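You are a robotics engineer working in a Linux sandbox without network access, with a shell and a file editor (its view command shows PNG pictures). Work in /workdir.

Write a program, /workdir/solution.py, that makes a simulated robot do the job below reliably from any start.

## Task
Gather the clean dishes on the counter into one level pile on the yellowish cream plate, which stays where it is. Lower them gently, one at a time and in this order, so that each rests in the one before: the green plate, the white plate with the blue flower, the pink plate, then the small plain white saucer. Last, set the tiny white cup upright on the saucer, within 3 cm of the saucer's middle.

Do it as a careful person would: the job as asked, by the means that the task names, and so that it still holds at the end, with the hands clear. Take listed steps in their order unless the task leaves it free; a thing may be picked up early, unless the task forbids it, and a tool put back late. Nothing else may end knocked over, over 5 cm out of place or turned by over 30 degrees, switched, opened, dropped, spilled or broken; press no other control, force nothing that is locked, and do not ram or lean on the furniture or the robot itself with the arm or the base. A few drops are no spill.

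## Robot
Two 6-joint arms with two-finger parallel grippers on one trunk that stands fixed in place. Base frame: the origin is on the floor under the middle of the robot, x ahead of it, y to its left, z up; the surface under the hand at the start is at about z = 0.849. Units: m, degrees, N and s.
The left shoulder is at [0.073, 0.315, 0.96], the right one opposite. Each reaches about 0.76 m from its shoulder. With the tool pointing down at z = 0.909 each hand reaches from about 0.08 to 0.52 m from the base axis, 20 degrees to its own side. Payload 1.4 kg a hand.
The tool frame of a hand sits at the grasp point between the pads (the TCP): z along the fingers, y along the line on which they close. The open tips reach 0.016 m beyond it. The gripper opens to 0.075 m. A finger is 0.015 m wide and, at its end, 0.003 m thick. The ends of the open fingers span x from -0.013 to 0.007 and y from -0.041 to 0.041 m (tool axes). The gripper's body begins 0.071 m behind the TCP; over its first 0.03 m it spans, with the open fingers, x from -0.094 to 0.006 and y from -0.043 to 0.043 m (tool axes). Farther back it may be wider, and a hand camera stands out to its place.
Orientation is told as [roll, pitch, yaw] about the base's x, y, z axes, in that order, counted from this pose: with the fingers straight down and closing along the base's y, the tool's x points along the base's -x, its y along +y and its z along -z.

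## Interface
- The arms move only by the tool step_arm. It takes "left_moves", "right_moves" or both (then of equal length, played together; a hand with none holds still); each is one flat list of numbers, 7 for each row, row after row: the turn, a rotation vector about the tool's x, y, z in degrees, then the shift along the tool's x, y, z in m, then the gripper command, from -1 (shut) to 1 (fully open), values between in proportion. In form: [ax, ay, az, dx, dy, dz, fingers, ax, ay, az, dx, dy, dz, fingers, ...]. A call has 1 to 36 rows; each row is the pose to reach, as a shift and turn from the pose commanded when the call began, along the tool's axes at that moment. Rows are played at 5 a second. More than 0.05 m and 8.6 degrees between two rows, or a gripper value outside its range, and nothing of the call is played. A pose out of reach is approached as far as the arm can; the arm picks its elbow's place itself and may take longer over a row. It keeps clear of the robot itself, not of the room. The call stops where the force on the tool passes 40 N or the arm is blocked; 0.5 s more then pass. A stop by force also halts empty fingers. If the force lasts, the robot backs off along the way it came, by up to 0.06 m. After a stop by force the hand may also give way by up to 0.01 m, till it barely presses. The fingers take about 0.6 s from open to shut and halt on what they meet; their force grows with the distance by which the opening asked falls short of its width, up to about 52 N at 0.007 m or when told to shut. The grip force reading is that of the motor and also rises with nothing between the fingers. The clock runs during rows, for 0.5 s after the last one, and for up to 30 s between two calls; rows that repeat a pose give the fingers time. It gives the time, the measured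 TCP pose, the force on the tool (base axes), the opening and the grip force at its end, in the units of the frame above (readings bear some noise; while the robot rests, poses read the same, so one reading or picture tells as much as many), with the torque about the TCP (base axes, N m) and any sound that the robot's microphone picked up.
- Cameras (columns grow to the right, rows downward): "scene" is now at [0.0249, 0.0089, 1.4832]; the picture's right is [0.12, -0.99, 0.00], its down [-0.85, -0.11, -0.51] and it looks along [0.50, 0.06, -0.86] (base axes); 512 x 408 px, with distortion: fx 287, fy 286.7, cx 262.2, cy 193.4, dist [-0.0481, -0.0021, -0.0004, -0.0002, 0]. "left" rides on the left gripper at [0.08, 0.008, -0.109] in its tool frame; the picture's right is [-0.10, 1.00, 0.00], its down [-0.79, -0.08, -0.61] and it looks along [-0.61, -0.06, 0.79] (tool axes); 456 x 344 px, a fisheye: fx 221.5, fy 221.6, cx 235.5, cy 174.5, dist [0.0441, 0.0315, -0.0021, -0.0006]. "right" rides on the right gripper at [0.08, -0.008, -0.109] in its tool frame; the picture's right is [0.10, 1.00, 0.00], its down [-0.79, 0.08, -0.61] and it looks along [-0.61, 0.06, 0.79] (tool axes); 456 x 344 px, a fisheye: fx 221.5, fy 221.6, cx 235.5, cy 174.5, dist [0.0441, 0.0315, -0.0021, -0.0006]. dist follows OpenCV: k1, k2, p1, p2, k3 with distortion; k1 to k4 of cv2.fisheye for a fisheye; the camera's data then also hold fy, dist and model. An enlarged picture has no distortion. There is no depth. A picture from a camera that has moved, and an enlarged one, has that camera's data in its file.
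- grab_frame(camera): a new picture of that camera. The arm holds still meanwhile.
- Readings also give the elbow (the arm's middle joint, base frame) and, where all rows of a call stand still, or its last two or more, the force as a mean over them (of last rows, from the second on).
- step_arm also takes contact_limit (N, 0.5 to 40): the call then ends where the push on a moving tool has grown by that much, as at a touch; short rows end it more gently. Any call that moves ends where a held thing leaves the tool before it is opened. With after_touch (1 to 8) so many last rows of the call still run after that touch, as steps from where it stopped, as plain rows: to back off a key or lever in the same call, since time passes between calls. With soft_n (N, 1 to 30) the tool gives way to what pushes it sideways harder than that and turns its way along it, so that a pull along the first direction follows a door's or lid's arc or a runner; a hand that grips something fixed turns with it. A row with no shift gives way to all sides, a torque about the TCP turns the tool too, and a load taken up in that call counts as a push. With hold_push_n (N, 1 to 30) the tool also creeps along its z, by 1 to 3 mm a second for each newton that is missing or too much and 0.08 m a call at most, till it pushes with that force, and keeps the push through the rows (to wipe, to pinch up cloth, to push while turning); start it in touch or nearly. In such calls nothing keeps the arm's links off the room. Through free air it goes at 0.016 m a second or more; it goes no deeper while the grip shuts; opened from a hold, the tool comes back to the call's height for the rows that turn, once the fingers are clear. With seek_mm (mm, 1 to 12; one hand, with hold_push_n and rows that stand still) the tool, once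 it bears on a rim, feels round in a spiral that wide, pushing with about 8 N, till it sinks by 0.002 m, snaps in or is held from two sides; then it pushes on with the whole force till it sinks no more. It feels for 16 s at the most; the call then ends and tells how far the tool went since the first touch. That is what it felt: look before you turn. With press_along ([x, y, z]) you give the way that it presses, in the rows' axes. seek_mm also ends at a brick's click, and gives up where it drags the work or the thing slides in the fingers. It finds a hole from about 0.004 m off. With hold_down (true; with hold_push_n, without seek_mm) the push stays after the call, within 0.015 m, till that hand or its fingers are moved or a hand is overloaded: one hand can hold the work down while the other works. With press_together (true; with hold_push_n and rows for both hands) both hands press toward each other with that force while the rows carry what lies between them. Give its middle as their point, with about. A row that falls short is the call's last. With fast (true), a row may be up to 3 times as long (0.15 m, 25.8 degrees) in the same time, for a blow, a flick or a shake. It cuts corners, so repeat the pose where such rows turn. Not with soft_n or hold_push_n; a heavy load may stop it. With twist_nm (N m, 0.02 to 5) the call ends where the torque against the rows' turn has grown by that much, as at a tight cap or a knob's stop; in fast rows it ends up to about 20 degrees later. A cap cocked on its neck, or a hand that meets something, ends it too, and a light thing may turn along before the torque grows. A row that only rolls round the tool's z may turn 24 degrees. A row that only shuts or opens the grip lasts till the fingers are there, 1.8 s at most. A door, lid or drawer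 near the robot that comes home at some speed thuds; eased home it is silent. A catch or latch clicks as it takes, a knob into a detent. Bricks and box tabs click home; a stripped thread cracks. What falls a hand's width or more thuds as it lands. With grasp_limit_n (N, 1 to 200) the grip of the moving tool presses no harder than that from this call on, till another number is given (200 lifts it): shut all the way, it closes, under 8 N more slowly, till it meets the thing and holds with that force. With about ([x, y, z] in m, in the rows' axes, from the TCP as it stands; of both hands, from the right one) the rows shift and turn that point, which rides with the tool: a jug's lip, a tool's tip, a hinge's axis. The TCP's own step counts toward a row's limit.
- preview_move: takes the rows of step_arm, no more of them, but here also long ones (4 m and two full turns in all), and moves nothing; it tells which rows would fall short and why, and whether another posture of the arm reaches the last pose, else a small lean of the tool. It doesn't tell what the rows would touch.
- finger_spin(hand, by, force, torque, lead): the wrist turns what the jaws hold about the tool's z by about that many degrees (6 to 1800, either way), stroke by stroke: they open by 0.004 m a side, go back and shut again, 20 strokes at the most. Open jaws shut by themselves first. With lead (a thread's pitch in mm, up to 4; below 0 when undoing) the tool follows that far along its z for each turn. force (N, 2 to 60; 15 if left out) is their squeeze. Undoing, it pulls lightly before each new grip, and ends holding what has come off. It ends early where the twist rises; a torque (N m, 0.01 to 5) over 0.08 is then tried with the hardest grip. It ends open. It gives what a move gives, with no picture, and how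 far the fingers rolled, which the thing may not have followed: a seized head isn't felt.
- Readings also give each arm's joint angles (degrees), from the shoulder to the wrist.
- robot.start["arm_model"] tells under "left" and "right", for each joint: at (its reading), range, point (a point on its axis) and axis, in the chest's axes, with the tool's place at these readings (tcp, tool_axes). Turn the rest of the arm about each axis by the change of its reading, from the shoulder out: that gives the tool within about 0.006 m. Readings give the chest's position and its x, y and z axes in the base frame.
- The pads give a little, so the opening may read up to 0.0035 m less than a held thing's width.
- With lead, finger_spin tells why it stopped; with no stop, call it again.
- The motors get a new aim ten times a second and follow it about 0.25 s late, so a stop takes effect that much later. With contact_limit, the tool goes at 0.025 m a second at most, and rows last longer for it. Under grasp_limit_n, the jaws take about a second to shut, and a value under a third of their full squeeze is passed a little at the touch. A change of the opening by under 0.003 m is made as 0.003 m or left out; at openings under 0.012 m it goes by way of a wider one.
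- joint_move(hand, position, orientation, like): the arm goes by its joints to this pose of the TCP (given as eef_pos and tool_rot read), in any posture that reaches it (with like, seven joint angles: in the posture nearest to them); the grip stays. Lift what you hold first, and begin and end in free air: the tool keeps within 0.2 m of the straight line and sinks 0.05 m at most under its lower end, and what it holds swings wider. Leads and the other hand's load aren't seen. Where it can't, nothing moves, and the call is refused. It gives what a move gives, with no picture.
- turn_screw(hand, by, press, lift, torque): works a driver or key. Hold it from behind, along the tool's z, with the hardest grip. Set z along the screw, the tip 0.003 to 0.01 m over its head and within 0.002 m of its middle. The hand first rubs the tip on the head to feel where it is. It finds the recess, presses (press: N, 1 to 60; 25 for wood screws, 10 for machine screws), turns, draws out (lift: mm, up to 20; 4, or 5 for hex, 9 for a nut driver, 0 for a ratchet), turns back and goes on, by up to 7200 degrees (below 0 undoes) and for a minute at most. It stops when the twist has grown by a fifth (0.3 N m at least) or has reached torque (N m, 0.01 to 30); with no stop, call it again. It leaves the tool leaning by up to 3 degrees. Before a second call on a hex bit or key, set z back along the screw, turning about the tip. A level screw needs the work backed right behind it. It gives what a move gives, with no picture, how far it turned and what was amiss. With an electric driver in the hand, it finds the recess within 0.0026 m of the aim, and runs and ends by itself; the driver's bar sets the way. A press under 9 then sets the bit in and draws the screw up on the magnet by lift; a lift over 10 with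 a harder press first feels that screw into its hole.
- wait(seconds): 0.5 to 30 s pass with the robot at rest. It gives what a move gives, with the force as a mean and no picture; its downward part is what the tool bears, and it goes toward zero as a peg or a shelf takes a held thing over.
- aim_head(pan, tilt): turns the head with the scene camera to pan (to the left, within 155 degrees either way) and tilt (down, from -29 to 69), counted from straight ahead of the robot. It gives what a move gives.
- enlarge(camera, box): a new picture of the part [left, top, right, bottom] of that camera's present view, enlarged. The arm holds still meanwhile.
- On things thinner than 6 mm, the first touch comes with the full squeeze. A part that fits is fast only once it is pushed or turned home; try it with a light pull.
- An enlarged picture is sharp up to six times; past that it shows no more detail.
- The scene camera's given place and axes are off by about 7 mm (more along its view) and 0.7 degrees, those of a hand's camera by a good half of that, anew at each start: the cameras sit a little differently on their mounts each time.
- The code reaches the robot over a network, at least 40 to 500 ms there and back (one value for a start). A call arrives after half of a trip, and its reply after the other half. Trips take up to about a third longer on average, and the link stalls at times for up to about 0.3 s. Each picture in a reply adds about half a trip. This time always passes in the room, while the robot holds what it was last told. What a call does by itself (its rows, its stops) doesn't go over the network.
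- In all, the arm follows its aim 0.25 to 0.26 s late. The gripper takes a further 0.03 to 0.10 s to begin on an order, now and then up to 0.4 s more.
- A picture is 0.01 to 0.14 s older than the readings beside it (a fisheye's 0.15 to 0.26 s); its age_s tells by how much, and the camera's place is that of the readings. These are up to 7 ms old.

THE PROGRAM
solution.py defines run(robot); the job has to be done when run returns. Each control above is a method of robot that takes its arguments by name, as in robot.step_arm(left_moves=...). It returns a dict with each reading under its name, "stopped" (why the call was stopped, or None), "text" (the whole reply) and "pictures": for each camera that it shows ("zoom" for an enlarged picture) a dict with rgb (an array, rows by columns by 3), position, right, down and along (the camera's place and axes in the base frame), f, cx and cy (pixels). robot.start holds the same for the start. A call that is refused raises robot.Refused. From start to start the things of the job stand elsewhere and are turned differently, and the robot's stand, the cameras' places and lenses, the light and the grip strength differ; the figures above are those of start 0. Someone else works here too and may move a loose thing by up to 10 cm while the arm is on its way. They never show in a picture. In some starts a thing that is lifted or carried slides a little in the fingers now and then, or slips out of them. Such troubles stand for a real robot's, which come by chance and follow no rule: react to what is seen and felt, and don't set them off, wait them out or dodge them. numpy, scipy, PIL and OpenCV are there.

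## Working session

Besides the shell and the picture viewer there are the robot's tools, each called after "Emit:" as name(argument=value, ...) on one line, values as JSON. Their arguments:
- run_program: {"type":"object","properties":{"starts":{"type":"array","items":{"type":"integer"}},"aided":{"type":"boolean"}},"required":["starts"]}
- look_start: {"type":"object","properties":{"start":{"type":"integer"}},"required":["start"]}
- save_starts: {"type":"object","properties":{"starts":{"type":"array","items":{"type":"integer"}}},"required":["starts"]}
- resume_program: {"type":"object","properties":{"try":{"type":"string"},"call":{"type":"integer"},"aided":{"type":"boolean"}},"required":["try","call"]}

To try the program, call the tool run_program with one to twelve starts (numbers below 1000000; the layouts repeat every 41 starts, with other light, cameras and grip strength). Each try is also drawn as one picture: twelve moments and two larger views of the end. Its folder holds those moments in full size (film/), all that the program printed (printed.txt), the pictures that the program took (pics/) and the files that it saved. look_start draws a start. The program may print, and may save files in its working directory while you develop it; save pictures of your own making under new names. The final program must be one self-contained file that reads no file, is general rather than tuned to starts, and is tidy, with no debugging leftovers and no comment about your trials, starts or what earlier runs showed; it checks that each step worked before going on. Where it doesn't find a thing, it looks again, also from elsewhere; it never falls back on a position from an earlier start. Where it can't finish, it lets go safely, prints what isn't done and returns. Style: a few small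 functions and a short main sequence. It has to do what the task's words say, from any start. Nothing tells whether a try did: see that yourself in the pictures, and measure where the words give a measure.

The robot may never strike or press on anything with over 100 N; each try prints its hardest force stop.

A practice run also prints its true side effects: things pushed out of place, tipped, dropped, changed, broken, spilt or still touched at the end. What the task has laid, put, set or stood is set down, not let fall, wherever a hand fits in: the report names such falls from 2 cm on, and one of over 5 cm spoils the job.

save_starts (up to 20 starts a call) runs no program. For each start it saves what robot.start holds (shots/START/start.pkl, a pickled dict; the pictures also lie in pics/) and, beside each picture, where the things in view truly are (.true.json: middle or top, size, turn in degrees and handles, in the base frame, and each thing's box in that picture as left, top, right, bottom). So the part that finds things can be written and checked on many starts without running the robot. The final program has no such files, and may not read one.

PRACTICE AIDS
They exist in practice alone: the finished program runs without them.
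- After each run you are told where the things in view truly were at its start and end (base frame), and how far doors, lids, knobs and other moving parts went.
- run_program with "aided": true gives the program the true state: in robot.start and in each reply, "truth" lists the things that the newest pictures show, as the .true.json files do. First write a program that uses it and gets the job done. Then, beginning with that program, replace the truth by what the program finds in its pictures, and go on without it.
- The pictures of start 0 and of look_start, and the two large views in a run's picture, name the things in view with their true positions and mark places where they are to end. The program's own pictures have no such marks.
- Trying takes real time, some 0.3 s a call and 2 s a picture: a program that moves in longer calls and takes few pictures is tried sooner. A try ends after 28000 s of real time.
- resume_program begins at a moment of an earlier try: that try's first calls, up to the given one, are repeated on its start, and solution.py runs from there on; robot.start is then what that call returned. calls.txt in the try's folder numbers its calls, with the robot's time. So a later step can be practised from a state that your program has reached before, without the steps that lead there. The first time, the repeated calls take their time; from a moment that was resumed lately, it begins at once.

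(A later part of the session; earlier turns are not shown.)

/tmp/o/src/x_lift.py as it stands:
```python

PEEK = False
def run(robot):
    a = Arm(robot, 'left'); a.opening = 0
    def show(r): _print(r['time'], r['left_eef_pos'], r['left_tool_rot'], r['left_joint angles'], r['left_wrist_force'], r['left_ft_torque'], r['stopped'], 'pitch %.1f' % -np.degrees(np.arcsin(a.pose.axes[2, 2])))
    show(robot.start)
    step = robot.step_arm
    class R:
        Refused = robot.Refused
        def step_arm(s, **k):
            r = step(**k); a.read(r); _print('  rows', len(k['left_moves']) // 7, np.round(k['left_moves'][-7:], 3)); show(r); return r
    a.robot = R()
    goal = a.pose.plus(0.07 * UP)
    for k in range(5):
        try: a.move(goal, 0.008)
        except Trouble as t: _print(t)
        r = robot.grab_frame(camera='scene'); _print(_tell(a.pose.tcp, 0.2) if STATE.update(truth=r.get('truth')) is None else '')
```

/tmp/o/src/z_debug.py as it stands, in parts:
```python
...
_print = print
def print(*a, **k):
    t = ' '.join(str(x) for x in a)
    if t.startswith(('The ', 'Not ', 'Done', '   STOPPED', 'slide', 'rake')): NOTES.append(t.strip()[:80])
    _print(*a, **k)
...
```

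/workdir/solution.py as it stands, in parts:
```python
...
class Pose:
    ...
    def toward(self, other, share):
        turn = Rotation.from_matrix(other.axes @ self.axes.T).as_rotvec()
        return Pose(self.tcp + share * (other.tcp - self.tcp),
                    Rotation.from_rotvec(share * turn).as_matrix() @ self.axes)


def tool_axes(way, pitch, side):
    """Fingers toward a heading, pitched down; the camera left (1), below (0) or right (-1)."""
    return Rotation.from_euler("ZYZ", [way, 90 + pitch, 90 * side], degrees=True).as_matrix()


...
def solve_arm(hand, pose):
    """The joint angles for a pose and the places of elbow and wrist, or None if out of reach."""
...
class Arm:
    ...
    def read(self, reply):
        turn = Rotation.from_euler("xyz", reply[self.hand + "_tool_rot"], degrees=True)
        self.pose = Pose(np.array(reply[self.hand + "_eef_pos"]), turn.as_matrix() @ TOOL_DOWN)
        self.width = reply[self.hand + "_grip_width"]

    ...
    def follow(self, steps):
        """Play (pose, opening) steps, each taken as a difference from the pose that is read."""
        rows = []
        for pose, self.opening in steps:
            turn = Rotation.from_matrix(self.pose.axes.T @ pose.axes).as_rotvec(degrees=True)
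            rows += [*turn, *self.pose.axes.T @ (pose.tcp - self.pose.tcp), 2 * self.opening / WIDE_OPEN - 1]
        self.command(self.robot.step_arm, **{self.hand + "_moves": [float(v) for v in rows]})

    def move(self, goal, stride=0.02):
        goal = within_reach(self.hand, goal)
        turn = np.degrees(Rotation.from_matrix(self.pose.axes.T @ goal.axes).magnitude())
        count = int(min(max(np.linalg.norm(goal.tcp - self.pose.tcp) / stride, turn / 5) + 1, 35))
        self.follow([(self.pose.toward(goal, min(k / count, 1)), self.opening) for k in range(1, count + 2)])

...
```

```bash
cd /workdir; cat src/e_main.py src/z_debug.py src/x_lift.py
```

```text
# ---------------------------------------------------------------- the job

def sight(arm, guess, reach):
    """A rim as the hand camera sees it now."""
    arm.camera.look()
    rim = arm.camera.find(guess, reach)
    if rim is None:
        raise Trouble("a dish is not where it was")
    return rim


def realign(arm, rim):
    """A rim, shifted across the line of sight to where it is seen; a flat view is poor in depth."""
    shift, ray = sight(arm, rim, 0.008).centre - rim.centre, unit(rim.centre - arm.camera.view.position)
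    return rim.plus(shift - 0.8 * (shift @ ray) * ray)


def pick(arm, dish, take):
    """Pinch a dish; returns its rim as this arm has measured it."""
    shape = dish.shape
    arm.opening = shape.opening
    arm.reach_out(take.lookout(dish.rim, shape), take.side)
    rim = sight(arm, dish.rim, 0.045 if len(dish.tried) == 1 else 0.065)
    # Short moves that all lead forward: a joint that turns back sticks for a while.
    for ahead in (0.034, 0.024, 0.014, 0.005):
        take = flattened(arm.hand, take, rim, shape)
        goal = take.before(rim, shape, ahead)
        arm.move(goal, 0.008)
        if ahead > 0.02:
            rim = realign(arm, rim)
    if abs((goal.tcp - arm.pose.tcp) @ goal.axes[:, 1]) > 0.006:
        raise Trouble("the fingers are not in line with its rim")
    for share in (0.4, 1):
        arm.move(take.before(rim, shape, -share * shape.bite), 0.005)
    arm.fingers(0)
    if not arm.holds():
        raise Trouble("the fingers did not get hold of it")
    return rim


def carry(arm, goal):
    """Lift what the hand holds, then take it to a pose, climbing the last 3 cm on the way."""
    arm.settle(arm.pose.plus(max(goal.tcp[2] - 0.03 - arm.pose.tcp[2], 0.02) * UP), 0.008, 2)
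    arm.settle(goal)
    if not arm.holds():
        raise Trouble("it has slipped out")


def bring(arm, held, goal):
    """Move a held rim to the goal; returns where it has got to."""
    start, turn = arm.pose, swing(held.normal, goal.normal)
    arm.settle(Pose(goal.centre + turn @ (start.tcp - held.centre), turn @ start.axes), 0.005, 2)
    turn = arm.pose.axes @ start.axes.T
    return Rim(arm.pose.tcp + turn @ (held.centre - start.tcp), turn @ held.normal, held.radius)


def lower_dish(arm, scene, dish, goal):
    """Lower a plate or the saucer into the pile under the scene camera's eye, and let go."""
    for height, reach in ((0.022, 0.04), (0.007, 0.02), (0, 0.02)):
        held = scene.find(dish.rim, reach, dish.tint)
        if held is None:
            raise Trouble("it is not seen in the hand")
        dish.rim = bring(arm, held, goal.plus(height * UP))
    arm.follow(slip_out(arm.pose))


def lower_cup(arm, held, saucer):
    """Lower the cup onto the saucer under the hand camera's eye, and let go."""
    for height, reach in ((0.018, 0.035), (0, 0.01)):
        held, saucer = sight(arm, held, 0.015), sight(arm, saucer, reach)
        goal = Rim(saucer.centre + (CUP.seat + height) * saucer.normal, saucer.normal, CUP.radius)
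        held = bring(arm, held, goal)
    arm.fingers(0.02)
    arm.move(arm.pose.plus(-0.04 * arm.pose.axes[:, 2]), 0.005)


def back_off(arm, shape, origin):
    """Set what the hand may hold back where it came from, and draw the fingers clear."""
    if arm.holds():
        with suppress(Trouble):
            carry(arm, origin.plus(0.06 * UP))
        with suppress(Trouble):
            arm.settle(arm.pose.plus((origin.tcp - arm.pose.tcp) * UP), 0.005, 2)
    if arm.opening == 0 and arm.width > 0.0007:
        arm.fingers(arm.width + 0.018)
    along_wall = tool_axes(bearing(arm.pose.axes[:, 2]), shape.wall, 0)[:, 2]
    arm.move(arm.pose.plus(-0.04 * along_wall), 0.005)


def rake(arm, cup):
    """Turn the held saucer over, lower its far edge behind the cup and draw the cup closer."""
    way, side = bearing(cup.centre - shoulder(arm.hand)), arm.side

    def hook(out, height, pitch):
        axes = swing(UP, cup.normal) @ tool_axes(way, pitch, -side)
        edge = cup.centre + (min(out, 0.875) - span(arm.hand, cup)) * heading(way) + height * UP
        return Pose(edge - axes @ [0, side * 0.074, 0.122], axes)

    for roll in (side, 0, -side):
        arm.draw_in(way, roll)
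    try:
        arm.jump(hook(min(span(arm.hand, cup), 0.82), 0.07, 5))
        cup = sight(arm, cup, 0.06)
        behind = span(arm.hand, cup) + 0.045
        for step in ((behind - 0.01, 0.03, 5), (behind, 0.015, 5), (behind, -0.023, 5), (0.73, -0.023, 15)):
            arm.move(hook(*step), 0.006)
    finally:
        arm.move(arm.pose.plus(0.1 * UP), 0.01)
        for roll in (-side, 0, side):
            arm.draw_in(way, roll)


def transfer(arms, scene, dish, below, others, far_cup=None):
    """Pick a dish up and put it down in the one below, raking a far cup closer in between."""
    shape, lay = dish.shape, dish.rim
    hand, take, put = plan(arms, dish, below, others, scene.view.position)
    arm, goal, origin = arms[hand], seat(shape, below, put.way), None
    pile = scene.close_up(below, 0.02)
    try:
        arm_error = 0.7 * (pick(arm, dish, take).centre - lay.centre) * UP
        origin, dish.rim = arm.pose, goal.plus((0.085 - shape.seat) * UP)
        hover = put.holding(dish.rim, shape).plus(arm_error)
        carry(arm, hover)
        if shape is not CUP and not unmoved(pile, scene.close_up(below, 0.02), below):
            raise Trouble("the pile is not where it was")
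        if far_cup:
            with suppress(Trouble):
                rake(arm, far_cup)
            arm.jump(hover.plus(0.04 * UP))
            carry(arm, hover)
        if shape is CUP:
            lower_cup(arm, dish.rim.plus(arm_error), below.plus(arm_error))
        else:
            lower_dish(arm, scene, dish, goal)
        dish.rim = Rim(below.centre + 0.005 * UP, UP, shape.radius)
    except Trouble:
        dish.rim = lay
        back_off(arm, shape, origin or arm.pose)
        raise
    finally:
        arm.park()


def slide(arms, dish, shift):
    """Shift a dish in the pile with the fingertips laid on its floor."""
    def touch(rim, hand, side):
        axes = tool_axes(bearing(rim.centre - shoulder(hand)), 60, side)
        return Pose(rim.centre - 0.019 * UP - FINGERTIP * axes[:, 2], axes)

    hand, side = max(product(SIDES, (1, -1)), key=lambda option: ease(
        option[0], [touch(dish.rim, *option).plus(height * UP) for height in (0, 0.12)]))
    arm = arms[hand]
    try:
        arm.opening = 0
        arm.reach_out(touch(dish.rim, hand, side).plus(0.06 * UP), side)
        floor = touch(sight(arm, dish.rim, 0.035), hand, side)
        arm.settle(floor.plus(0.008 * UP), 0.01)
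        arm.move(floor.plus(-0.007 * UP), 0.004)
        for _ in range(2):
            arm.move(arm.pose.plus(flat(floor.tcp + shift - arm.pose.tcp)), 0.004)
    finally:
        arm.park()


def shortfall(scene, dish, below):
    """Look for both dishes; returns the shift that would centre the one in the other."""
    if not scene.locate(dish):
        raise Trouble("it is not to be seen")
    covers = dish.shape is PLATE and apart(dish.rim, below.rim) < 0.13
    nested = covers and apart(dish.rim, below.rim) < 0.035 and dish.rim.tilt() < 8
    if not nested and scene.locate(below):
        return flat(below.rim.centre - dish.rim.centre)
    if covers:
        # The plate below is hidden. A plate that lies off its middle leans toward it.
        return 0.2 * flat(dish.rim.normal)
    raise Trouble(f"the {below.name} is not to be seen")


def fetch(arms, scene, dishes):
    """Borrow the saucer from the pile to draw the cup within reach, and see it back in place."""
    *_, plate, saucer, cup = dishes
    hand = min(SIDES, key=lambda hand: span(hand, cup.rim))
    try:
        transfer({hand: arms[hand]}, scene, replace(saucer, shape=PILED_SAUCER), plate.rim, [], cup.rim)
    finally:
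        stack(arms, scene, dishes, len(dishes) - 2)


def stack(arms, scene, dishes, level):
    """Work on one dish until it is seen to rest in the middle of the one below."""
    dish, below, cup, too_far = dishes[level], dishes[level - 1], dishes[-1], None
    for attempt in range(8):
        try:
            others = [other.rim for other in dishes[level + 1:] if scene.locate(other)]
            shift = shortfall(scene, dish, below)
            if np.linalg.norm(shift) < 0.010 + 0.0015 * attempt and dish.rim.tilt() < 10:
                return
            if np.linalg.norm(shift) < 0.04 and dish is not cup:
                slide(arms, dish, shift)
            elif dish is cup and too_far and apart(cup.rim, too_far) < 0.015:
                fetch(arms, scene, dishes)
            elif dish.shape is SAUCER and min(span(hand, cup.rim) for hand in SIDES) > 0.765:
                transfer(arms, scene, dish, below.rim, others, cup.rim)
            else:
                transfer(arms, scene, dish, below.rim, others)
        except Trouble as trouble:
            print(f"The {dish.name}: {trouble}")
            if isinstance(trouble, OutOfReach):
                too_far = dish.rim
    raise Trouble(f"the {dish.name} does not rest in the {below.name}")


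def run(robot):
    arms, scene = {hand: Arm(robot, hand) for hand in SIDES}, Scene(robot)
    piled = 1
    try:
        for arm in arms.values():
            arm.wake()
        dishes = scene.survey()
        home = dishes[0].rim
        while piled < len(dishes):
            stack(arms, scene, dishes, piled)
            piled += 1
        if apart(dishes[-2].rim, home) > 0.04:
            print("The dishes are piled, but not where the cream plate stood at first.")
        else:
            print("Done: the dishes are piled and the cup stands on the saucer.")
    except Trouble as trouble:
        print(f"Not piled: {', '.join(NAMES[piled:])} ({trouble}).")


# ======== DEBUG
import pickle, traceback, time
np.set_printoptions(precision=4, suppress=True, linewidth=200)
LOG = []
NOTES = []
_print = print
def print(*a, **k):
    t = ' '.join(str(x) for x in a)
    if t.startswith(('The ', 'Not ', 'Done', '   STOPPED', 'slide', 'rake')): NOTES.append(t.strip()[:80])
    _print(*a, **k)
STATE = {'truth': None, 'n': 0, 't': 0}
def _tell(near, rad=0.07):
    T = [t for t in (STATE['truth'] or []) if 'size' in t and np.hypot(*(np.array(t['centre'][:2]) - near[:2])) < rad]
    return ' | '.join('%s %.0f %.0f %.0f t%d' % (t['name'][:3], *(np.array(t['centre']) * 1000), t['tilt']) for t in sorted(T, key=lambda t: -t['centre'][2]))
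class Spy:
    def __init__(s, robot): s.r = robot; s.start = robot.start; s.Refused = robot.Refused
    def __getattr__(s, name):
        def call(**kw):
            r = getattr(s.r, name)(**kw); STATE['n'] += 1
            if r.get('pictures'): STATE['truth'] = r.get('truth')
            STATE['t'] = r.get('time', STATE['t'])
            if r.get('stopped'): print('   STOPPED', r['stopped'], '[call %d]' % STATE['n'])
            for h in SIDES:
                if h + '_wrist_force' in r: STATE[h] = r[h + '_wrist_force']
            extra = [l for l in r['text'].split('\n') if not l.startswith(('time', 'left', 'right', 'chest', 'head', 'taken', 'stop')) and 'times;' not in l]
            if extra: print('   TEXT', extra)
            return r
        return call
_fit = fit_rim
def fit_rim(view, rim, slack):
    out, seen = _fit(view, rim, slack)
    if 'fits' in STATE: STATE['fits'].append((out, seen))
    else: _log(view, rim, out, seen, (slack,), 'fit', '')
    return out, seen
def _log(view, rim, out, seen, args, kind, more):
    LOG.append(dict(pic=view.data, pos=view.position, axes=view.axes, guess=(rim.centre, rim.normal, rim.radius), seen=seen, args=args, kind=kind, truth=STATE['truth'], step=STATE.get('step')))
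    cam = 'S' if view.position[2] > 1.3 else 'H'
    if out is None:
        print('   #%d %s r%.0f %s NONE near %s best %.2f %s  T: %s' % (len(LOG) - 1, kind, rim.radius * 1000, cam, (rim.centre * 1000).round(), seen, more, _tell(rim.centre, 0.12))); return
    LOG[-1]['out'] = (out.centre, out.normal, out.radius)
    print('   #%d %s r%.0f %s at %s n %s d %s seen %.2f %s  T: %s' % (len(LOG) - 1, kind, rim.radius * 1000, cam, (out.centre * 1000).round(1), np.degrees(out.normal[:2]).round(1), ((out.centre - rim.centre) * 1000).round(1), seen, more, _tell(out.centre)))
_find = find_rim
def find_rim(view, guess, reach, tint, least):
    STATE['fits'] = []
    out = _find(view, guess, reach, tint, least)
    fits = STATE.pop('fits')
    top = max(fits, key=lambda f: f[1])
    seen = top[1] if out is None else [s for r, s in fits if r is out][0]
    more = 'x%d' % len(fits) + ('' if tint is None else ' dt %.3f' % np.linalg.norm(view.tint(out or top[0]) - tint))
    _log(view, guess, out, seen, (reach, tint), 'find', more)
    return out
_po = unmoved
def unmoved(then, now, rim):
    pixels, normals, scale = now.outline(rim)
    line = pixels[:, None] + np.linspace(-0.006, 0.006, 25)[:, None] * scale * normals[:, None]
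    a, b = (unit(p - p.mean(1, keepdims=True) + 1e-6) for p in [view.colour_at(line).mean(-1) for view in (then, now)])
    _log(now, rim, rim, uniform_filter1d(np.sum(a * b, 1), len(pixels) // 8, mode="wrap").max(), (), 'peep', ''); return _po(then, now, rim)
def _wrap(name):
    f = globals().get(name)
    if f is None: return
    def g(*a, **k):
        STATE['step'] = name
        print('%s %s  [call %d, t %.0f]' % (name, ' '.join(x.name for x in a if isinstance(x, Dish)), STATE['n'], STATE['t']))
        r = f(*a, **k)
        if name == 'plan': print('   ', r)
        if name == 'shortfall': print('    SHIFT', (r * 1000).round(1))
        return r
    globals()[name] = g
for _n in ('plan', 'pick', 'carry', 'lower_dish', 'lower_cup', 'back_off', 'slide', 'shortfall', 'stack', 'rake', 'fetch'): _wrap(_n)
_settle = Arm.settle
_move = Arm.move
def _m(self, goal, *a, **k):
    _move(self, goal, *a, **k)
    if STATE.get('step') in ('pick', 'rake'): _at(self, goal)
    if PEEK and STATE.get('step') == 'rake': _peek(self, 'rake')
Arm.move = _m
def _s(self, goal, *a, **k):
    _settle(self, goal, *a, **k)
    _at(self, goal)
def _at(self, goal):
    print('      %s at %s err %s pitch %.1f w %.4f F %s' % (self.hand, (self.pose.tcp * 1000).round(1), ((self.pose.tcp - goal.tcp) * 1000).round(1), -np.degrees(np.arcsin(self.pose.axes[2, 2])), self.width, np.round(STATE.get(self.hand, 0))))
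Arm.settle = _s
_follow = Arm.follow
def _f(self, steps):
    grip = steps[-1][1] != self.opening
    if PEEK and grip: _peek(self, 'before fingers')
    _follow(self, steps)
    if grip: print('      fingers %.3f -> %.4f at %s [call %d]' % (self.opening, self.width, (self.pose.tcp * 1000).round(1), STATE['n']))
    if PEEK and grip: _peek(self, 'after fingers')
Arm.follow = _f
def _peek(arm, tag):
    v = View(arm.robot.grab_frame(camera=arm.hand)['pictures'][arm.hand], arm.camera.mount)
    LOG.append(dict(pic=v.data, pos=v.position, axes=v.axes, step=tag, truth=STATE['truth']))
    print('   #%d peek %s T: %s' % (len(LOG) - 1, tag, _tell(arm.pose.tcp, 0.14)))
_cs = mount_error
def mount_error(shots):
    r = _cs(shots); print('mount', (r * 1000).round(1), [(_cs([s]) * 1000).round(1) for s in shots]); return r
_cal = Scene.calibrated
def _c(self, dishes):
    r = _cal(self, dishes); print('scene mount', (self.mount * 1000).round(1), 'turn', Rotation.from_matrix(self.turn).as_rotvec(degrees=True).round(2), 'tints', [d.tint.round(2).tolist() for d in r]); return r
Scene.calibrated = _c
_run = run
def run(robot):
    global PEEK
    PEEK = 'truth' in robot.start
    try: _run(Spy(robot))
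    except Exception: traceback.print_exc(file=__import__('sys').stdout)
    finally:
        print('\n' + ' ' * 2600)
        print('SUMMARY', ' || '.join(NOTES))
        done = {}
        for e in LOG:
            p = e['pic']
            if id(p) not in done: done[id(p)] = (p, dict({k: v for k, v in p.items() if k != 'rgb'}, png=cv2.imencode('.png', p['rgb'])[1]))
            e['pic'] = done[id(p)][1]
        pickle.dump(LOG, open('log.pkl', 'wb'))

PEEK = False
def run(robot):
    a = Arm(robot, 'left'); a.opening = 0
    def cup():
        r = robot.grab_frame(camera='scene'); T = r.get('truth')
        return [(np.round(np.array(t['centre']) * 1000).tolist(), round(t['tilt'])) for t in T if t['name'].startswith('cus')]
    def show(r, tag): _print(tag, r['time'], np.round(np.array(r['left_eef_pos']) * 1000), r['left_joint angles'], r['left_wrist_force'], cup())
    show(robot.start, 'start')
    step = robot.step_arm
    class R:
        Refused = robot.Refused
        def step_arm(s, **k):
            r = step(**k); show(r, 'step%d %s' % (len(k['left_moves']) // 7, np.round(np.array(k['left_moves'][-4:-1]) * 1000)))
            for _ in range(2): show(robot.wait(seconds=0.5), '   wait')
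            return r
    a.robot = R()
    goal = Pose(np.array([.6737, .032, .9337]), a.pose.axes)
    a.move(goal, 0.008); a.move(goal, 0.008)
    start, goal = a.pose, Pose(np.array([.4552, .1547, .9337]), tool_axes(-15, 57, -1))
    for s in (0.17, 0.33, 0.5):
        a.move(start.toward(goal, s))
```

```bash
cd /workdir; ls runs | tail -20; ls runs/025_start229; grep -n "" runs/025_start229/printed.txt | sed -n '/plan cup/,$p' | cut -c1-260; sed -n 228,275p runs/025_start229/calls.txt | cut -c1-200
```

```text
022_start207
022_start209
022_start219
022_start220
022_start224
022_start229
022_start230
022_start231
022_start233
022_start235
022_start236
022_start241
023_start229
024_start229
025_start153
025_start229
025_start233
025_start236
025_start28
025_start31
calls.txt
film
film.png
log.pkl
pics
printed.txt
solution.py
188:plan cup  [call 233, t 198]
189:    ('left', Pinch(way=-15, pitch=48, side=-1), Pinch(way=-15, pitch=57, side=-1))
190:pick cup  [call 234, t 198]
191:      left at [620.6  41.2 935.5] err [ 2.5 -1.2 -0.2] pitch 48.2 w 0.0257 F [1. 0. 2.]
192:   #85 find r24 H at [691.5  24.4 849.9] n [ 4.2 -0.9] d [ -1.8   2.1 -23.9] seen 0.95 x13  T: cus 691 19 861 t0
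193:      left at [637.3  37.6 886.7] err [-1.8 -1.  -4. ] pitch 52.2 w 0.0257 F [-7.  1. -1.]
194:   #86 find r24 H at [696.5  26.9 851.9] n [ 4.9 -0.7] d [5.1 2.5 2. ] seen 0.85 x1  T: cus 691 19 861 t0
195:      left at [648.7  38.7 886.7] err [ 0.5 -0.2  0.4] pitch 52.4 w 0.0257 F [-5.  2. -0.]
196:   #87 find r24 H at [696.8  26.2 853. ] n [ 4.8 -0.6] d [ 2.2 -0.1 -0.5] seen 0.89 x1  T: cus 691 19 861 t0
197:      left at [654.4  36.6 877.3] err [-0.8 -0.2 -1.6] pitch 52.6 w 0.0257 F [-6.  1. -0.]
198:      left at [660.9  34.7 873.9] err [ 0.4 -0.7  2.2] pitch 52.0 w 0.0257 F [-1.  0.  1.]
199:      left at [666.6  33.8 862.2] err [ 0.1  0.1 -1.5] pitch 52.3 w 0.0257 F [ 1. -0.  1.]
200:      left at [670.9  32.5 859.6] err [-0.2  0.   2.1] pitch 52.2 w 0.0257 F [-6.  3.  1.]
201:   #88 peek before fingers T: cus 691 19 861 t0
202:      fingers 0.000 -> 0.0043 at [671.4  32.4 860.1] [call 251]
203:   #89 peek after fingers T: cus 688 21 864 t14
204:carry   [call 252, t 218]
205:      left at [660.6  37.7 938.1] err [-10.8   5.3   4. ] pitch 51.9 w 0.0043 F [ 1. -1. -1.]
206:      left at [460.5 154.8 970.1] err [ 2.  -0.4  6. ] pitch 56.5 w 0.0043 F [ 2. -1.  1.]
207:lower_cup   [call 257, t 228]
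208:   #90 find r24 H at [492.  153.2 960.8] n [-3.7  2.8] d [ 8.   4.8 -3. ] seen 0.72 x1  T: cus 482 145 972 t10 | lim 463 160 882 t1 | mel 475 149 877 t1 | mel 477 149 872 t0 | mel 475 148 866 t1 | mel 477 150 861 t0
209:   #91 find r72 H at [461.3 165.4 876.2] n [ 4.4 -0.6] d [-22.8  17.1  -2.6] seen 0.98 x4  T: cus 482 145 972 t10 | lim 463 160 882 t1 | mel 475 149 877 t1 | mel 477 149 872 t0 | mel 475 148 866 t1 | mel 477 150 861 t0
210:      left at [432.8 165.7 911. ] err [-0.2 -0.5  0.1] pitch 65.1 w 0.0043 F [-1. -1.  1.]
211:   #92 find r24 H at [457.5 162.3 902.4] n [4.8 1.8] d [-5.1 -2.3  5.2] seen 0.74 x1  T: cus 454 156 907 t2 | lim 463 160 882 t1 | mel 475 149 877 t1 | mel 477 149 872 t0 | mel 475 148 866 t1 | mel 477 150 861 t0
212:   #93 find r72 H at [464.5 165.6 875.9] n [ 5.3 -0.4] d [ 3.3  0.2 -0.2] seen 0.86 x1  T: cus 454 156 907 t2 | lim 463 160 882 t1 | mel 475 149 877 t1 | mel 477 149 872 t0 | mel 475 148 866 t1 | mel 477 150 861 t0
213:      left at [441.9 168.5 889.7] err [ 1.7 -0.3  1.8] pitch 65.5 w 0.0043 F [-0. -0.  3.]
214:   #94 peek before fingers T: cus 464 160 886 t0 | lim 463 160 882 t1 | mel 475 149 877 t1 | mel 477 149 872 t0 | mel 475 148 866 t1 | mel 477 150 861 t0
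215:      fingers 0.020 -> 0.0203 at [441.5 168.5 888.4] [call 269]
216:   #95 peek after fingers T: cus 464 160 885 t1 | lim 463 160 882 t1 | mel 476 149 877 t1 | mel 477 149 872 t0 | mel 475 148 866 t1 | mel 477 150 861 t0
217:shortfall cup saucer  [call 274, t 246]
218:   #96 find r24 S at [465.5 162.  895.3] n [0.9 0.2] d [-18.5  13.7  -2.3] seen 0.92 x4 dt 0.014  T: cus 462 160 885 t1 | lim 463 160 882 t1 | mel 476 149 877 t1 | mel 477 149 872 t0 | mel 475 148 866 t1 | mel 477 150 861 t0
219:   #97 find r72 S at [465.6 161.9 891.9] n [0.5 0. ] d [-18.4  13.5  -0.7] seen 0.96 x1 dt 0.017  T: cus 462 160 885 t1 | lim 463 160 882 t1 | mel 476 149 877 t1 | mel 477 149 872 t0 | mel 475 148 866 t1 | mel 477 150 861 t0
220:    SHIFT [ 0.1 -0.1 -0. ]
221:Done: the dishes are piled and the cup stands on the saucer.
222:
223:                                                                                                                                                                                                                                                                
224:SUMMARY Done: the dishes are piled and the cup stands on the saucer.
228 199.1 s grab_frame
229 199.3 s enlarge
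230 199.5 s grab_frame
231 199.7 s enlarge
232 199.9 s grab_frame
233 200.1 s enlarge
234 201.5 s enlarge
235 203.1 s joint_move
236 205.0 s joint_move
237 206.7 s step_arm
238 206.8 s grab_frame
239 207.0 s enlarge
240 209.4 s step_arm
241 209.5 s grab_frame
242 209.7 s enlarge
243 211.0 s step_arm
244 211.1 s grab_frame
245 211.3 s enlarge
246 212.6 s step_arm
247 213.8 s step_arm
248 215.3 s step_arm
249 216.5 s step_arm
250 216.6 s grab_frame
251 218.3 s step_arm
252 218.4 s grab_frame
253 221.3 s step_arm
254 222.8 s step_arm
255 226.0 s step_arm
256 227.0 s step_arm
257 228.1 s step_arm
258 228.2 s grab_frame
259 228.3 s enlarge
260 228.6 s grab_frame
261 232.3 s step_arm
262 233.3 s step_arm
263 233.4 s grab_frame
264 233.6 s enlarge
265 233.8 s grab_frame
266 235.7 s step_arm
267 236.7 s step_arm
268 236.9 s grab_frame
269 238.5 s step_arm
270 238.7 s grab_frame
271 241.2 s step_arm
272 242.8 s step_arm
273 244.3 s joint_move
274 245.8 s joint_move
275 245.9 s grab_frame
```

```bash
cd /workdir; sed -n 150,187p runs/025_start229/printed.txt | cut -c1-250; ls runs/025_start229/pics | tail -40; sed -n 1,5p runs/025_start229/calls.txt; ls runs/025_start229/film
```

```text
pick saucer  [call 184, t 149]
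      left at [640.1 311.4 951.7] err [ 7.1  0.1 12. ] pitch 31.8 w 0.0296 F [4. 0. 1.]
   #69 find r72 H at [761.1 315.9 845.6] n [ 5.1 -0.4] d [ -2.2  -6.8 -28. ] seen 0.88 x4  T: lim 763 319 861 t0
      left at [646.1 306.7 875.2] err [-3.3  1.  -4.8] pitch 38.5 w 0.0296 F [-4.  0.  0.]
   #70 find r72 H at [770.1 317.9 842.5] n [4.6 0.6] d [ 9.   2.  -3.1] seen 0.88 x1  T: lim 763 319 861 t0
      left at [662.4 305.6 877.8] err [1.3 0.1 2.2] pitch 37.8 w 0.0296 F [-5.  0.  1.]
   #71 find r72 H at [769.6 318.1 843.7] n [4.6 0.7] d [ 5.8  3.2 -1.8] seen 0.89 x1  T: lim 763 319 861 t0
      left at [672.1 306.8 871.5] err [ 0.6 -0.5 -0.2] pitch 37.9 w 0.0296 F [-5. -0.  2.]
      left at [679.8 307.4 868.5] err [ 0.2 -0.7  0.6] pitch 37.8 w 0.0296 F [-5.  0.  1.]
      left at [691.3 308.9 863.3] err [-0.  -0.3  0.9] pitch 38.2 w 0.0296 F [-7.  0.  1.]
      left at [701.6 309.8 857.2] err [-0.5 -0.4 -0.1] pitch 38.1 w 0.0296 F [-6. -1.  0.]
   #72 peek before fingers T: lim 763 319 861 t0
      fingers 0.000 -> 0.0023 at [702.7 309.8 858.1] [call 201]
   #73 peek after fingers T: lim 765 319 862 t1
carry   [call 202, t 170]
      left at [699.9 310.8 919.6] err [-2.8  1.  -2.7] pitch 38.9 w 0.0023 F [ 2. -0. -3.]
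      left at [412.7 161.3 954.4] err [ 0.1 -0.4  2.1] pitch 35.1 w 0.0023 F [-1.  1. -3.]
   #74 peep r97 S at [481.9 149.5 884.3] n [-2.4  0.4] d [0. 0. 0.] seen 1.00   T: lim 475 151 962 t1 | mel 479 147 877 t1 | mel 477 149 872 t0 | mel 475 148 866 t1 | mel 477 150 861 t0
lower_dish saucer  [call 208, t 181]
   #75 find r72 S at [476.6 152.9 972.2] n [-0.7  0.9] d [-5.3  3.4  2.9] seen 0.92 x1 dt 0.019  T: lim 475 151 962 t1 | mel 479 147 877 t1 | mel 477 149 872 t0 | mel 475 148 866 t1 | mel 477 150 861 t0
      left at [420.  157.1 910.5] err [ 3.4 -1.4  5.4] pitch 40.1 w 0.0023 F [1. 1. 1.]
   #76 find r72 S at [485.  148.8 921.6] n [ 4.2 -0.3] d [-0.2  0.5 -1.1] seen 0.91 x1 dt 0.019  T: lim 482 147 911 t4 | mel 479 147 877 t1 | mel 477 149 872 t0 | mel 475 148 866 t1 | mel 477 150 861 t0
      left at [416.8 157.8 889.6] err [ 0.1 -0.1 -1.5] pitch 40.9 w 0.0023 F [1. 1. 0.]
   #77 find r72 S at [481.9 149.5 900.3] n [ 5.  -0.8] d [-0.   0.   0.5] seen 0.91 x1 dt 0.018  T: lim 479 148 889 t5 | mel 479 147 877 t1 | mel 477 149 872 t0 | mel 475 148 866 t1 | mel 477 150 861 t0
      left at [417.9 157.5 884.9] err [ 1.1 -0.3  1.5] pitch 40.3 w 0.0023 F [-0.  0.  1.]
   #78 peek before fingers T: lim 480 148 886 t4 | mel 479 147 877 t1 | mel 477 149 872 t0 | mel 475 148 866 t1 | mel 477 150 861 t0
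      fingers 0.040 -> 0.0398 at [400.6 159.4 912.9] [call 219]
   #79 peek after fingers T: lim 482 147 882 t1 | mel 479 147 877 t1 | mel 477 149 872 t0 | mel 475 148 866 t1 | mel 477 150 861 t0
   #80 find r24 S at [693.5  22.3 873.5] n [0.3 0. ] d [ 0.3 -0.  -0.3] seen 0.92 x1 dt 0.012  T: cus 691 19 861 t0
shortfall saucer pink plate  [call 225, t 198]
   #81 find r72 S at [484.3 148.4 892.3] n [-0.9  0.8] d [ 2.5 -1.1  3. ] seen 0.95 x1 dt 0.017  T: lim 482 147 882 t1 | mel 479 147 877 t1 | mel 477 149 872 t0 | mel 475 148 866 t1 | mel 477 150 861 t0
   #82 find r97 S at [479.8 148.3 886.7] n [-1.1  0.2] d [-2.  -1.2  2.4] seen 0.86 x1 dt 0.054  T: lim 482 147 882 t1 | mel 479 147 877 t1 | mel 477 149 872 t0 | mel 475 148 866 t1 | mel 477 150 861 t0
    SHIFT [-4.5 -0.1 -0. ]
stack   [call 229, t 198]
shortfall cup saucer  [call 229, t 198]
   #83 find r24 S at [693.2  22.3 873.8] n [ 0.5 -0. ] d [-0.3  0.   0.3] seen 0.93 x1 dt 0.012  T: cus 691 19 861 t0
   #84 find r72 S at [484.  148.4 892.6] n [-0.8  0.8] d [-0.3 -0.1  0.3] seen 0.94 x1 dt 0.016  T: lim 482 147 882 t1 | mel 479 147 877 t1 | mel 477 149 872 t0 | mel 475 148 866 t1 | mel 477 150 861 t0
    SHIFT [-209.2  126.1    0. ]
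261_left.json
261_left.png
262_zoom.json
262_zoom.png
264_left.json
264_left.png
265_zoom.json
265_zoom.png
268_left.json
268_left.png
269_zoom.json
269_zoom.png
274_left.json
274_left.png
276_left.json
276_left.png
283_left.json
283_left.png
284_zoom.json
284_zoom.png
285_left.json
285_left.png
288_left.json
288_left.png
289_zoom.json
289_zoom.png
290_left.json
290_left.png
294_left.json
294_left.png
296_left.json
296_left.png
301_scene.json
301_scene.png
302_zoom.json
302_zoom.png
303_scene.json
303_scene.png
304_zoom.json
304_zoom.png
1 1.8 s step_arm
2 3.6 s joint_move
3 3.8 s grab_frame
4 6.5 s step_arm
5 8.0 s joint_move
00_0s.png
01_13s.png
02_50s.png
03_58s.png
04_93s.png
05_104s.png
06_148s.png
07_152s.png
08_189s.png
09_200s.png
10_223s.png
11_247s.png
```

View /workdir/runs/025_start229/film.png

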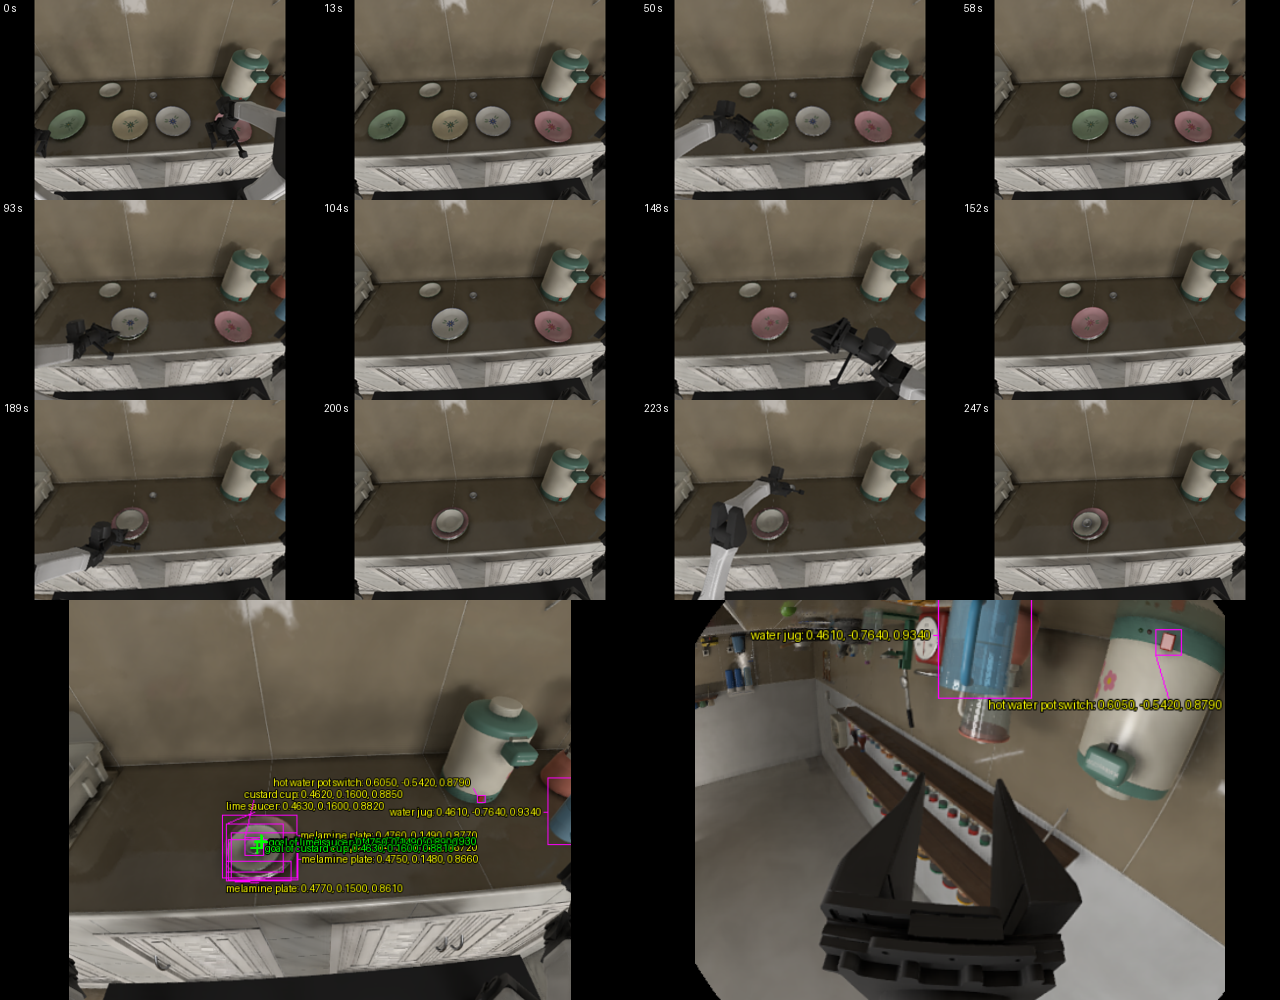

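```bash
cd /workdir; cat > src/x_lift.py <<'EOF'

PEEK = False
def run(robot):
    a = Arm(robot, 'left'); a.opening = 0
    def cup():
        r = robot.grab_frame(camera='scene'); T = r.get('truth')
        return [(t['name'][:3], np.round(np.array(t['centre']) * 1000).tolist(), round(t['tilt'])) for t in T if t['name'][:3] in ('cus', 'lim')]
    def show(r, tag): _print(tag, r['time'], np.round(np.array(r['left_eef_pos']) * 1000), r['left_tool_rot'], r['left_joint angles'], r['left_wrist_force'], cup())
    show(robot.start, 'start')
    step = robot.step_arm
    class R:
        Refused = robot.Refused
        def step_arm(s, **k):
            r = step(**k); show(r, 'step%d %s' % (len(k['left_moves']) // 7, np.round(np.array(k['left_moves'][-4:-1]) * 1000)))
            return r
    a.robot = R()
    goal = Pose(np.array([.4585, .1552, .9641]), tool_axes(-15, 57, -1))
    for s in np.linspace(0, 1, 13):
        p = a.pose.toward(goal, s); _print(round(s, 2), (p.tcp * 1000).round(), solve_arm('left', p)[0].round(1))
    a.move(goal)
    a.move(goal)
EOF
cat src/[a-e]_*.py src/z_debug.py src/x_lift.py > solution.py
```

```text
(no output)
```

Emit:
resume_program(try="025_start229", call=254, aided=true)

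```text
start 229: the program ran to its end; ended at 228 s after 5 calls; force stops 0; side effects: custard cup is still touched; picture: runs/026_start229/film.png
truly, at the start (base frame, m): melamine plate middle [0.497, 0.509, 0.861], turned -162.0 degrees; melamine plate middle [0.476, 0.15, 0.861], turned -78.0 degrees; melamine plate middle [0.485, -0.089, 0.861], turned 178.0 degrees; melamine plate middle [0.425, -0.415, 0.861], turned 101.0 degrees; lime saucer middle [0.763, 0.319, 0.861], turned 44.0 degrees; custard cup middle [0.691, 0.019, 0.861], turned 176.0 degrees; hot water pot switch middle [0.605, -0.542, 0.879], turned to -10.0 degrees (shut -10.0, open 10.0)
truly, at the end (base frame, m): melamine plate middle [0.475, 0.148, 0.866], turned 150.0 degrees; melamine plate middle [0.477, 0.15, 0.861], turned -78.0 degrees; melamine plate middle [0.477, 0.149, 0.872], turned 166.0 degrees; melamine plate middle [0.475, 0.15, 0.877], turned 134.0 degrees; lime saucer middle [0.463, 0.16, 0.882], turned 27.0 degrees; custard cup middle [0.484, 0.145, 0.974], turned 177.0 degrees; water jug middle [0.461, -0.764, 0.934], turned 140.0 degrees; hot water pot switch middle [0.605, -0.542, 0.879], turned to -10.0 degrees (shut -10.0, open 10.0)
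truly, parts that move: hot water pot switch turns from -10 (shut) to 10 (open) degrees: -10 at the start, -10 to -10 on the way, -10 at the end; hot water pot lid turns from 0 (shut) to 80 (open) degrees: -0 at the start, -0 to -0 on the way, -0 at the end; hot water pump plate slides from 0 (shut) to 22 (open) mm: -0 at the start, -0 to -0 on the way, -0 at the end
start 222.8 [661.  38. 938.] [-38.1, 0.3, 75.0] [20.6, 62.7, 0.0, 30.5, 48.8, 93.2, 94.5] [0.7, -1.0, 0.2] [('lim', [482.0, 147.0, 882.0], 1), ('cus', [675.0, 27.0, 940.0], 14)]
0.0 [661.  38. 938.] [20.6 62.6 30.7 48.7 93.2 94.6]
0.08 [644.  48. 940.] [20.2 53.7 46.8 41.9 93.  94.3]
0.17 [627.  57. 943.] [19.8 47.5 57.3 38.  92.7 94. ]
0.25 [610.  67. 945.] [19.4 42.3 65.7 35.3 92.5 93.7]
0.33 [593.  77. 947.] [19.  37.6 72.8 33.2 92.2 93.3]
0.42 [576.  87. 949.] [18.5 33.2 79.2 31.7 91.9 92.9]
0.5 [560.  96. 951.] [18.  29.  84.9 30.6 91.6 92.5]
0.58 [543. 106. 953.] [17.4 24.9 90.2 29.8 91.3 92.1]
0.67 [526. 116. 955.] [16.8 21.  95.  29.3 91.  91.6]
0.75 [509. 126. 958.] [16.2 17.1 99.5 29.1 90.6 91. ]
0.83 [492. 136. 960.] [ 15.4  13.3 103.7  29.2  90.2  90.4]
0.92 [475. 145. 962.] [ 14.6   9.5 107.6  29.5  89.8  89.7]
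1.0 [458. 155. 964.] [ 13.7   5.7 111.2  30.1  89.3  88.9]
step13 [ -61.  161. -160.] 226.2 [453. 157. 953.] [-32.1, 0.1, 75.1] [13.7, 5.6, 0.0, 113.4, 29.0, 89.2, 89.1] [-3.0, 0.4, -4.7] [('lim', [463.0, 160.0, 882.0], 1), ('cus', [474.0, 147.0, 954.0], 9)]
step2 [  0. -11.  -6.] 227.4 [462. 155. 972.] [-34.1, 0.1, 75.2] [13.7, 5.4, 0.0, 110.2, 30.3, 89.3, 89.0] [3.5, -1.3, -0.3] [('lim', [463.0, 160.0, 882.0], 1), ('cus', [484.0, 145.0, 974.0], 10)]
```

```bash
cd /workdir; ls runs/026_start229/film; cat runs/026_start229/calls.txt | tail -8; python3 - <<'EOF'
import json,glob
print(glob.glob('runs/026_start229/*'))
EOF
```

```text
00_0s.png
01_17s.png
02_33s.png
03_52s.png
04_68s.png
05_87s.png
06_112s.png
07_139s.png
08_165s.png
09_194s.png
10_223s.png
11_228s.png
252 218.4 s grab_frame
253 221.3 s step_arm
254 222.8 s step_arm
255 222.9 s grab_frame
256 226.2 s step_arm
257 226.3 s grab_frame
258 227.4 s step_arm
259 227.5 s grab_frame
['runs/026_start229/film', 'runs/026_start229/calls.txt', 'runs/026_start229/solution.py', 'runs/026_start229/printed.txt', 'runs/026_start229/pics', 'runs/026_start229/film.png']
```

```bash
cd /workdir; python3 - <<'EOF'
s=open('src/x_lift.py').read()
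i=s.index("    for s in np.linspace(0, 1, 13)")
s=s[:i]+"""    start = a.pose
    a.follow([(start.toward(goal, k / 12), 0) for k in range(1, 9)])
"""
open('src/x_lift.py','w').write(s)
EOF
cat src/[a-e]_*.py src/z_debug.py src/x_lift.py > solution.py
```

```text
(no output)
```

Emit:
resume_program(try="025_start229", call=254, aided=true)

```text
start 229: the program ran to its end; ended at 225 s after 3 calls; force stops 0; side effects: custard cup is still touched; picture: runs/027_start229/film.png
truly, at the start (base frame, m): melamine plate middle [0.497, 0.509, 0.861], turned -162.0 degrees; melamine plate middle [0.476, 0.15, 0.861], turned -78.0 degrees; melamine plate middle [0.485, -0.089, 0.861], turned 178.0 degrees; melamine plate middle [0.425, -0.415, 0.861], turned 101.0 degrees; lime saucer middle [0.763, 0.319, 0.861], turned 44.0 degrees; custard cup middle [0.691, 0.019, 0.861], turned 176.0 degrees; hot water pot switch middle [0.605, -0.542, 0.879], turned to -10.0 degrees (shut -10.0, open 10.0)
truly, at the end (base frame, m): melamine plate middle [0.475, 0.148, 0.866], turned 150.0 degrees; melamine plate middle [0.477, 0.15, 0.861], turned -78.0 degrees; melamine plate middle [0.477, 0.149, 0.872], turned 166.0 degrees; melamine plate middle [0.476, 0.149, 0.877], turned 134.0 degrees; lime saucer middle [0.462, 0.161, 0.882], turned 27.0 degrees; custard cup middle [0.521, 0.113, 0.914], turned 177.0 degrees; water jug middle [0.461, -0.764, 0.934], turned 140.0 degrees; hot water pot switch middle [0.605, -0.542, 0.879], turned to -10.0 degrees (shut -10.0, open 10.0)
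truly, parts that move: hot water pot switch turns from -10 (shut) to 10 (open) degrees: -10 at the start, -10 to -10 on the way, -10 at the end
start 222.8 [661.  38. 938.] [-38.1, 0.3, 75.0] [20.6, 62.7, 0.0, 30.5, 48.8, 93.2, 94.5] [0.7, -1.0, 0.2] [('lim', [482.0, 147.0, 882.0], 1), ('cus', [675.0, 27.0, 940.0], 14)]
step8 [ -41.  108. -107.] 225.2 [526. 116. 950.] [-34.9, 0.2, 75.4] [16.9, 21.1, 0.0, 96.1, 27.9, 91.2, 92.0] [3.9, -2.2, -1.8] [('lim', [462.0, 161.0, 882.0], 0), ('cus', [521.0, 113.0, 914.0], 6)]
```

```bash
cd /workdir; cat runs/024_start229/printed.txt | cut -c1-220 | head -30; python3 - <<'EOF'
s=open('src/x_lift.py').read()
s=s.replace("    start = a.pose\n","    start = a.pose\n")
s+="""    for _ in range(8): _print('   ', cup())
    for _ in range(3): show(robot.wait(seconds=0.5), 'wait')
"""
open('src/x_lift.py','w').write(s)
EOF
cat src/[a-e]_*.py src/z_debug.py src/x_lift.py > solution.py
```

```text
start 211.5 [674.  32. 859.] [20.7, 67.5, 0.0, 39.3, 34.9, 93.4, 94.5] [-1.5, -0.1, 1.6] [([689.0, 21.0, 865.0], 15)]
step11 [  0. -46. -58.] 214.1 [664.  36. 879.] [20.6, 74.1, 0.0, 18.8, 53.5, 93.3, 94.5] [7.3, -3.0, -3.0] [([695.0, 19.0, 942.0], 18)]
   wait 215.3 [670.  34. 896.] [20.6, 73.0, 0.0, 18.7, 52.4, 93.3, 94.5] [6.0, -2.4, -1.9] [([678.0, 26.0, 904.0], 14)]
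   wait 216.7 [668.  35. 893.] [20.6, 73.0, 0.0, 19.2, 52.5, 93.3, 94.5] [6.7, -1.3, -1.9] [([672.0, 28.0, 892.0], 12)]
step8 [  1. -38. -40.] 218.8 [675.  32. 966.] [20.6, 68.3, 0.0, 16.0, 53.0, 93.4, 94.5] [-3.8, 1.1, 0.4] [([682.0, 25.0, 923.0], 13)]
   wait 220.1 [677.  31. 970.] [20.6, 68.2, 0.0, 15.7, 52.5, 93.4, 94.5] [-3.7, 2.3, 2.1] [([674.0, 28.0, 871.0], 6)]
   wait 221.4 [674.  32. 964.] [20.6, 68.6, 0.0, 15.7, 53.4, 93.4, 94.5] [-2.7, 0.8, 1.6] [([686.0, 23.0, 905.0], 9)]
step4 [-10.  34. -24.] 223.0 [634.  54. 938.] [20.1, 48.4, 0.0, 57.4, 35.6, 93.3, 94.2] [-4.8, 1.1, -2.6] [([651.0, 42.0, 944.0], 15)]
   wait 224.2 [634.  54. 938.] [20.1, 48.4, 0.0, 57.4, 35.6, 93.3, 94.2] [-4.1, 1.0, -2.8] [([651.0, 42.0, 944.0], 15)]
   wait 225.7 [634.  54. 939.] [20.1, 48.4, 0.0, 57.4, 35.6, 93.3, 94.2] [-4.1, 1.5, -2.6] [([651.0, 42.0, 945.0], 15)]
step4 [-10.  17. -35.] 227.2 [606.  72. 959.] [19.0, 37.9, 0.0, 71.9, 30.1, 92.1, 93.3] [10.2, -4.5, 1.0] [([624.0, 60.0, 965.0], 17)]
   wait 228.6 [606.  72. 958.] [19.0, 37.9, 0.0, 71.9, 30.1, 92.1, 93.3] [5.2, -2.1, 0.2] [([624.0, 60.0, 965.0], 17)]
   wait 229.8 [606.  72. 958.] [19.0, 37.9, 0.0, 72.0, 30.1, 92.1, 93.3] [4.7, -1.9, 0.4] [([624.0, 60.0, 965.0], 17)]
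step4 [-10.  40. -22.] 231.4 [564.  94. 951.] [18.2, 28.5, 0.0, 87.3, 26.2, 92.0, 92.8] [8.7, -2.9, 0.6] [([583.0, 83.0, 957.0], 15)]
   wait 232.7 [564.  94. 950.] [18.2, 28.5, 0.0, 87.3, 26.2, 92.0, 92.8] [5.6, -1.2, -0.2] [([583.0, 83.0, 957.0], 15)]
   wait 234.0 [564.  94. 950.] [18.2, 28.5, 0.0, 87.3, 26.2, 92.0, 92.8] [4.6, -2.9, -0.5] [([583.0, 83.0, 957.0], 15)]
```

Emit:
resume_program(try="025_start229", call=254, aided=true)

```text
start 229: the program ran to its end; ended at 231 s after 17 calls; force stops 0; side effects: custard cup is still touched; picture: runs/028_start229/film.png
truly, at the start (base frame, m): melamine plate middle [0.497, 0.509, 0.861], turned -162.0 degrees; melamine plate middle [0.476, 0.15, 0.861], turned -78.0 degrees; melamine plate middle [0.485, -0.089, 0.861], turned 178.0 degrees; melamine plate middle [0.425, -0.415, 0.861], turned 101.0 degrees; lime saucer middle [0.763, 0.319, 0.861], turned 44.0 degrees; custard cup middle [0.691, 0.019, 0.861], turned 176.0 degrees; hot water pot switch middle [0.605, -0.542, 0.879], turned to -10.0 degrees (shut -10.0, open 10.0)
truly, at the end (base frame, m): melamine plate middle [0.475, 0.148, 0.866], turned 150.0 degrees; melamine plate middle [0.477, 0.15, 0.861], turned -78.0 degrees; melamine plate middle [0.477, 0.149, 0.872], turned 166.0 degrees; melamine plate middle [0.476, 0.149, 0.877], turned 134.0 degrees; lime saucer middle [0.462, 0.161, 0.882], turned 27.0 degrees; custard cup middle [0.544, 0.106, 0.949], turned 177.0 degrees; water jug middle [0.461, -0.764, 0.934], turned 140.0 degrees; hot water pot switch middle [0.605, -0.542, 0.879], turned to -10.0 degrees (shut -10.0, open 10.0)
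truly, parts that move: hot water pot switch turns from -10 (shut) to 10 (open) degrees: -10 at the start, -10 to -10 on the way, -10 at the end
start 222.8 [661.  38. 938.] [-38.1, 0.3, 75.0] [20.6, 62.7, 0.0, 30.5, 48.8, 93.2, 94.5] [0.7, -1.0, 0.2] [('lim', [482.0, 147.0, 882.0], 1), ('cus', [675.0, 27.0, 940.0], 14)]
step8 [ -41.  108. -107.] 225.2 [526. 116. 950.] [-34.9, 0.2, 75.4] [16.9, 21.1, 0.0, 96.1, 27.9, 91.2, 92.0] [3.9, -2.2, -1.8] [('lim', [462.0, 161.0, 882.0], 0), ('cus', [521.0, 113.0, 914.0], 6)]
    [('lim', [462.0, 161.0, 882.0], 0), ('cus', [522.0, 113.0, 914.0], 6)]
    [('lim', [462.0, 161.0, 882.0], 0), ('cus', [528.0, 111.0, 923.0], 7)]
    [('lim', [462.0, 161.0, 882.0], 0), ('cus', [534.0, 109.0, 933.0], 8)]
    [('lim', [462.0, 161.0, 882.0], 0), ('cus', [538.0, 107.0, 939.0], 9)]
    [('lim', [462.0, 161.0, 882.0], 0), ('cus', [542.0, 106.0, 946.0], 10)]
    [('lim', [462.0, 161.0, 882.0], 0), ('cus', [544.0, 106.0, 948.0], 11)]
    [('lim', [462.0, 161.0, 882.0], 0), ('cus', [544.0, 106.0, 949.0], 11)]
    [('lim', [462.0, 161.0, 882.0], 0), ('cus', [544.0, 106.0, 949.0], 11)]
wait 227.8 [523. 116. 947.] [-34.2, 0.2, 75.4] [17.0, 21.1, 0.0, 96.7, 28.0, 91.2, 92.1] [-1.3, 0.1, -2.7] [('lim', [462.0, 161.0, 882.0], 0), ('cus', [544.0, 106.0, 949.0], 11)]
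wait 229.1 [523. 116. 947.] [-34.2, 0.2, 75.4] [17.0, 21.1, 0.0, 96.7, 28.0, 91.2, 92.1] [-1.7, -0.3, -3.6] [('lim', [462.0, 161.0, 882.0], 0), ('cus', [544.0, 106.0, 949.0], 11)]
wait 230.4 [523. 116. 947.] [-34.3, 0.2, 75.4] [17.0, 21.1, 0.0, 96.7, 28.0, 91.2, 92.1] [-1.6, 0.6, -3.6] [('lim', [462.0, 161.0, 882.0], 0), ('cus', [544.0, 106.0, 949.0], 11)]
```

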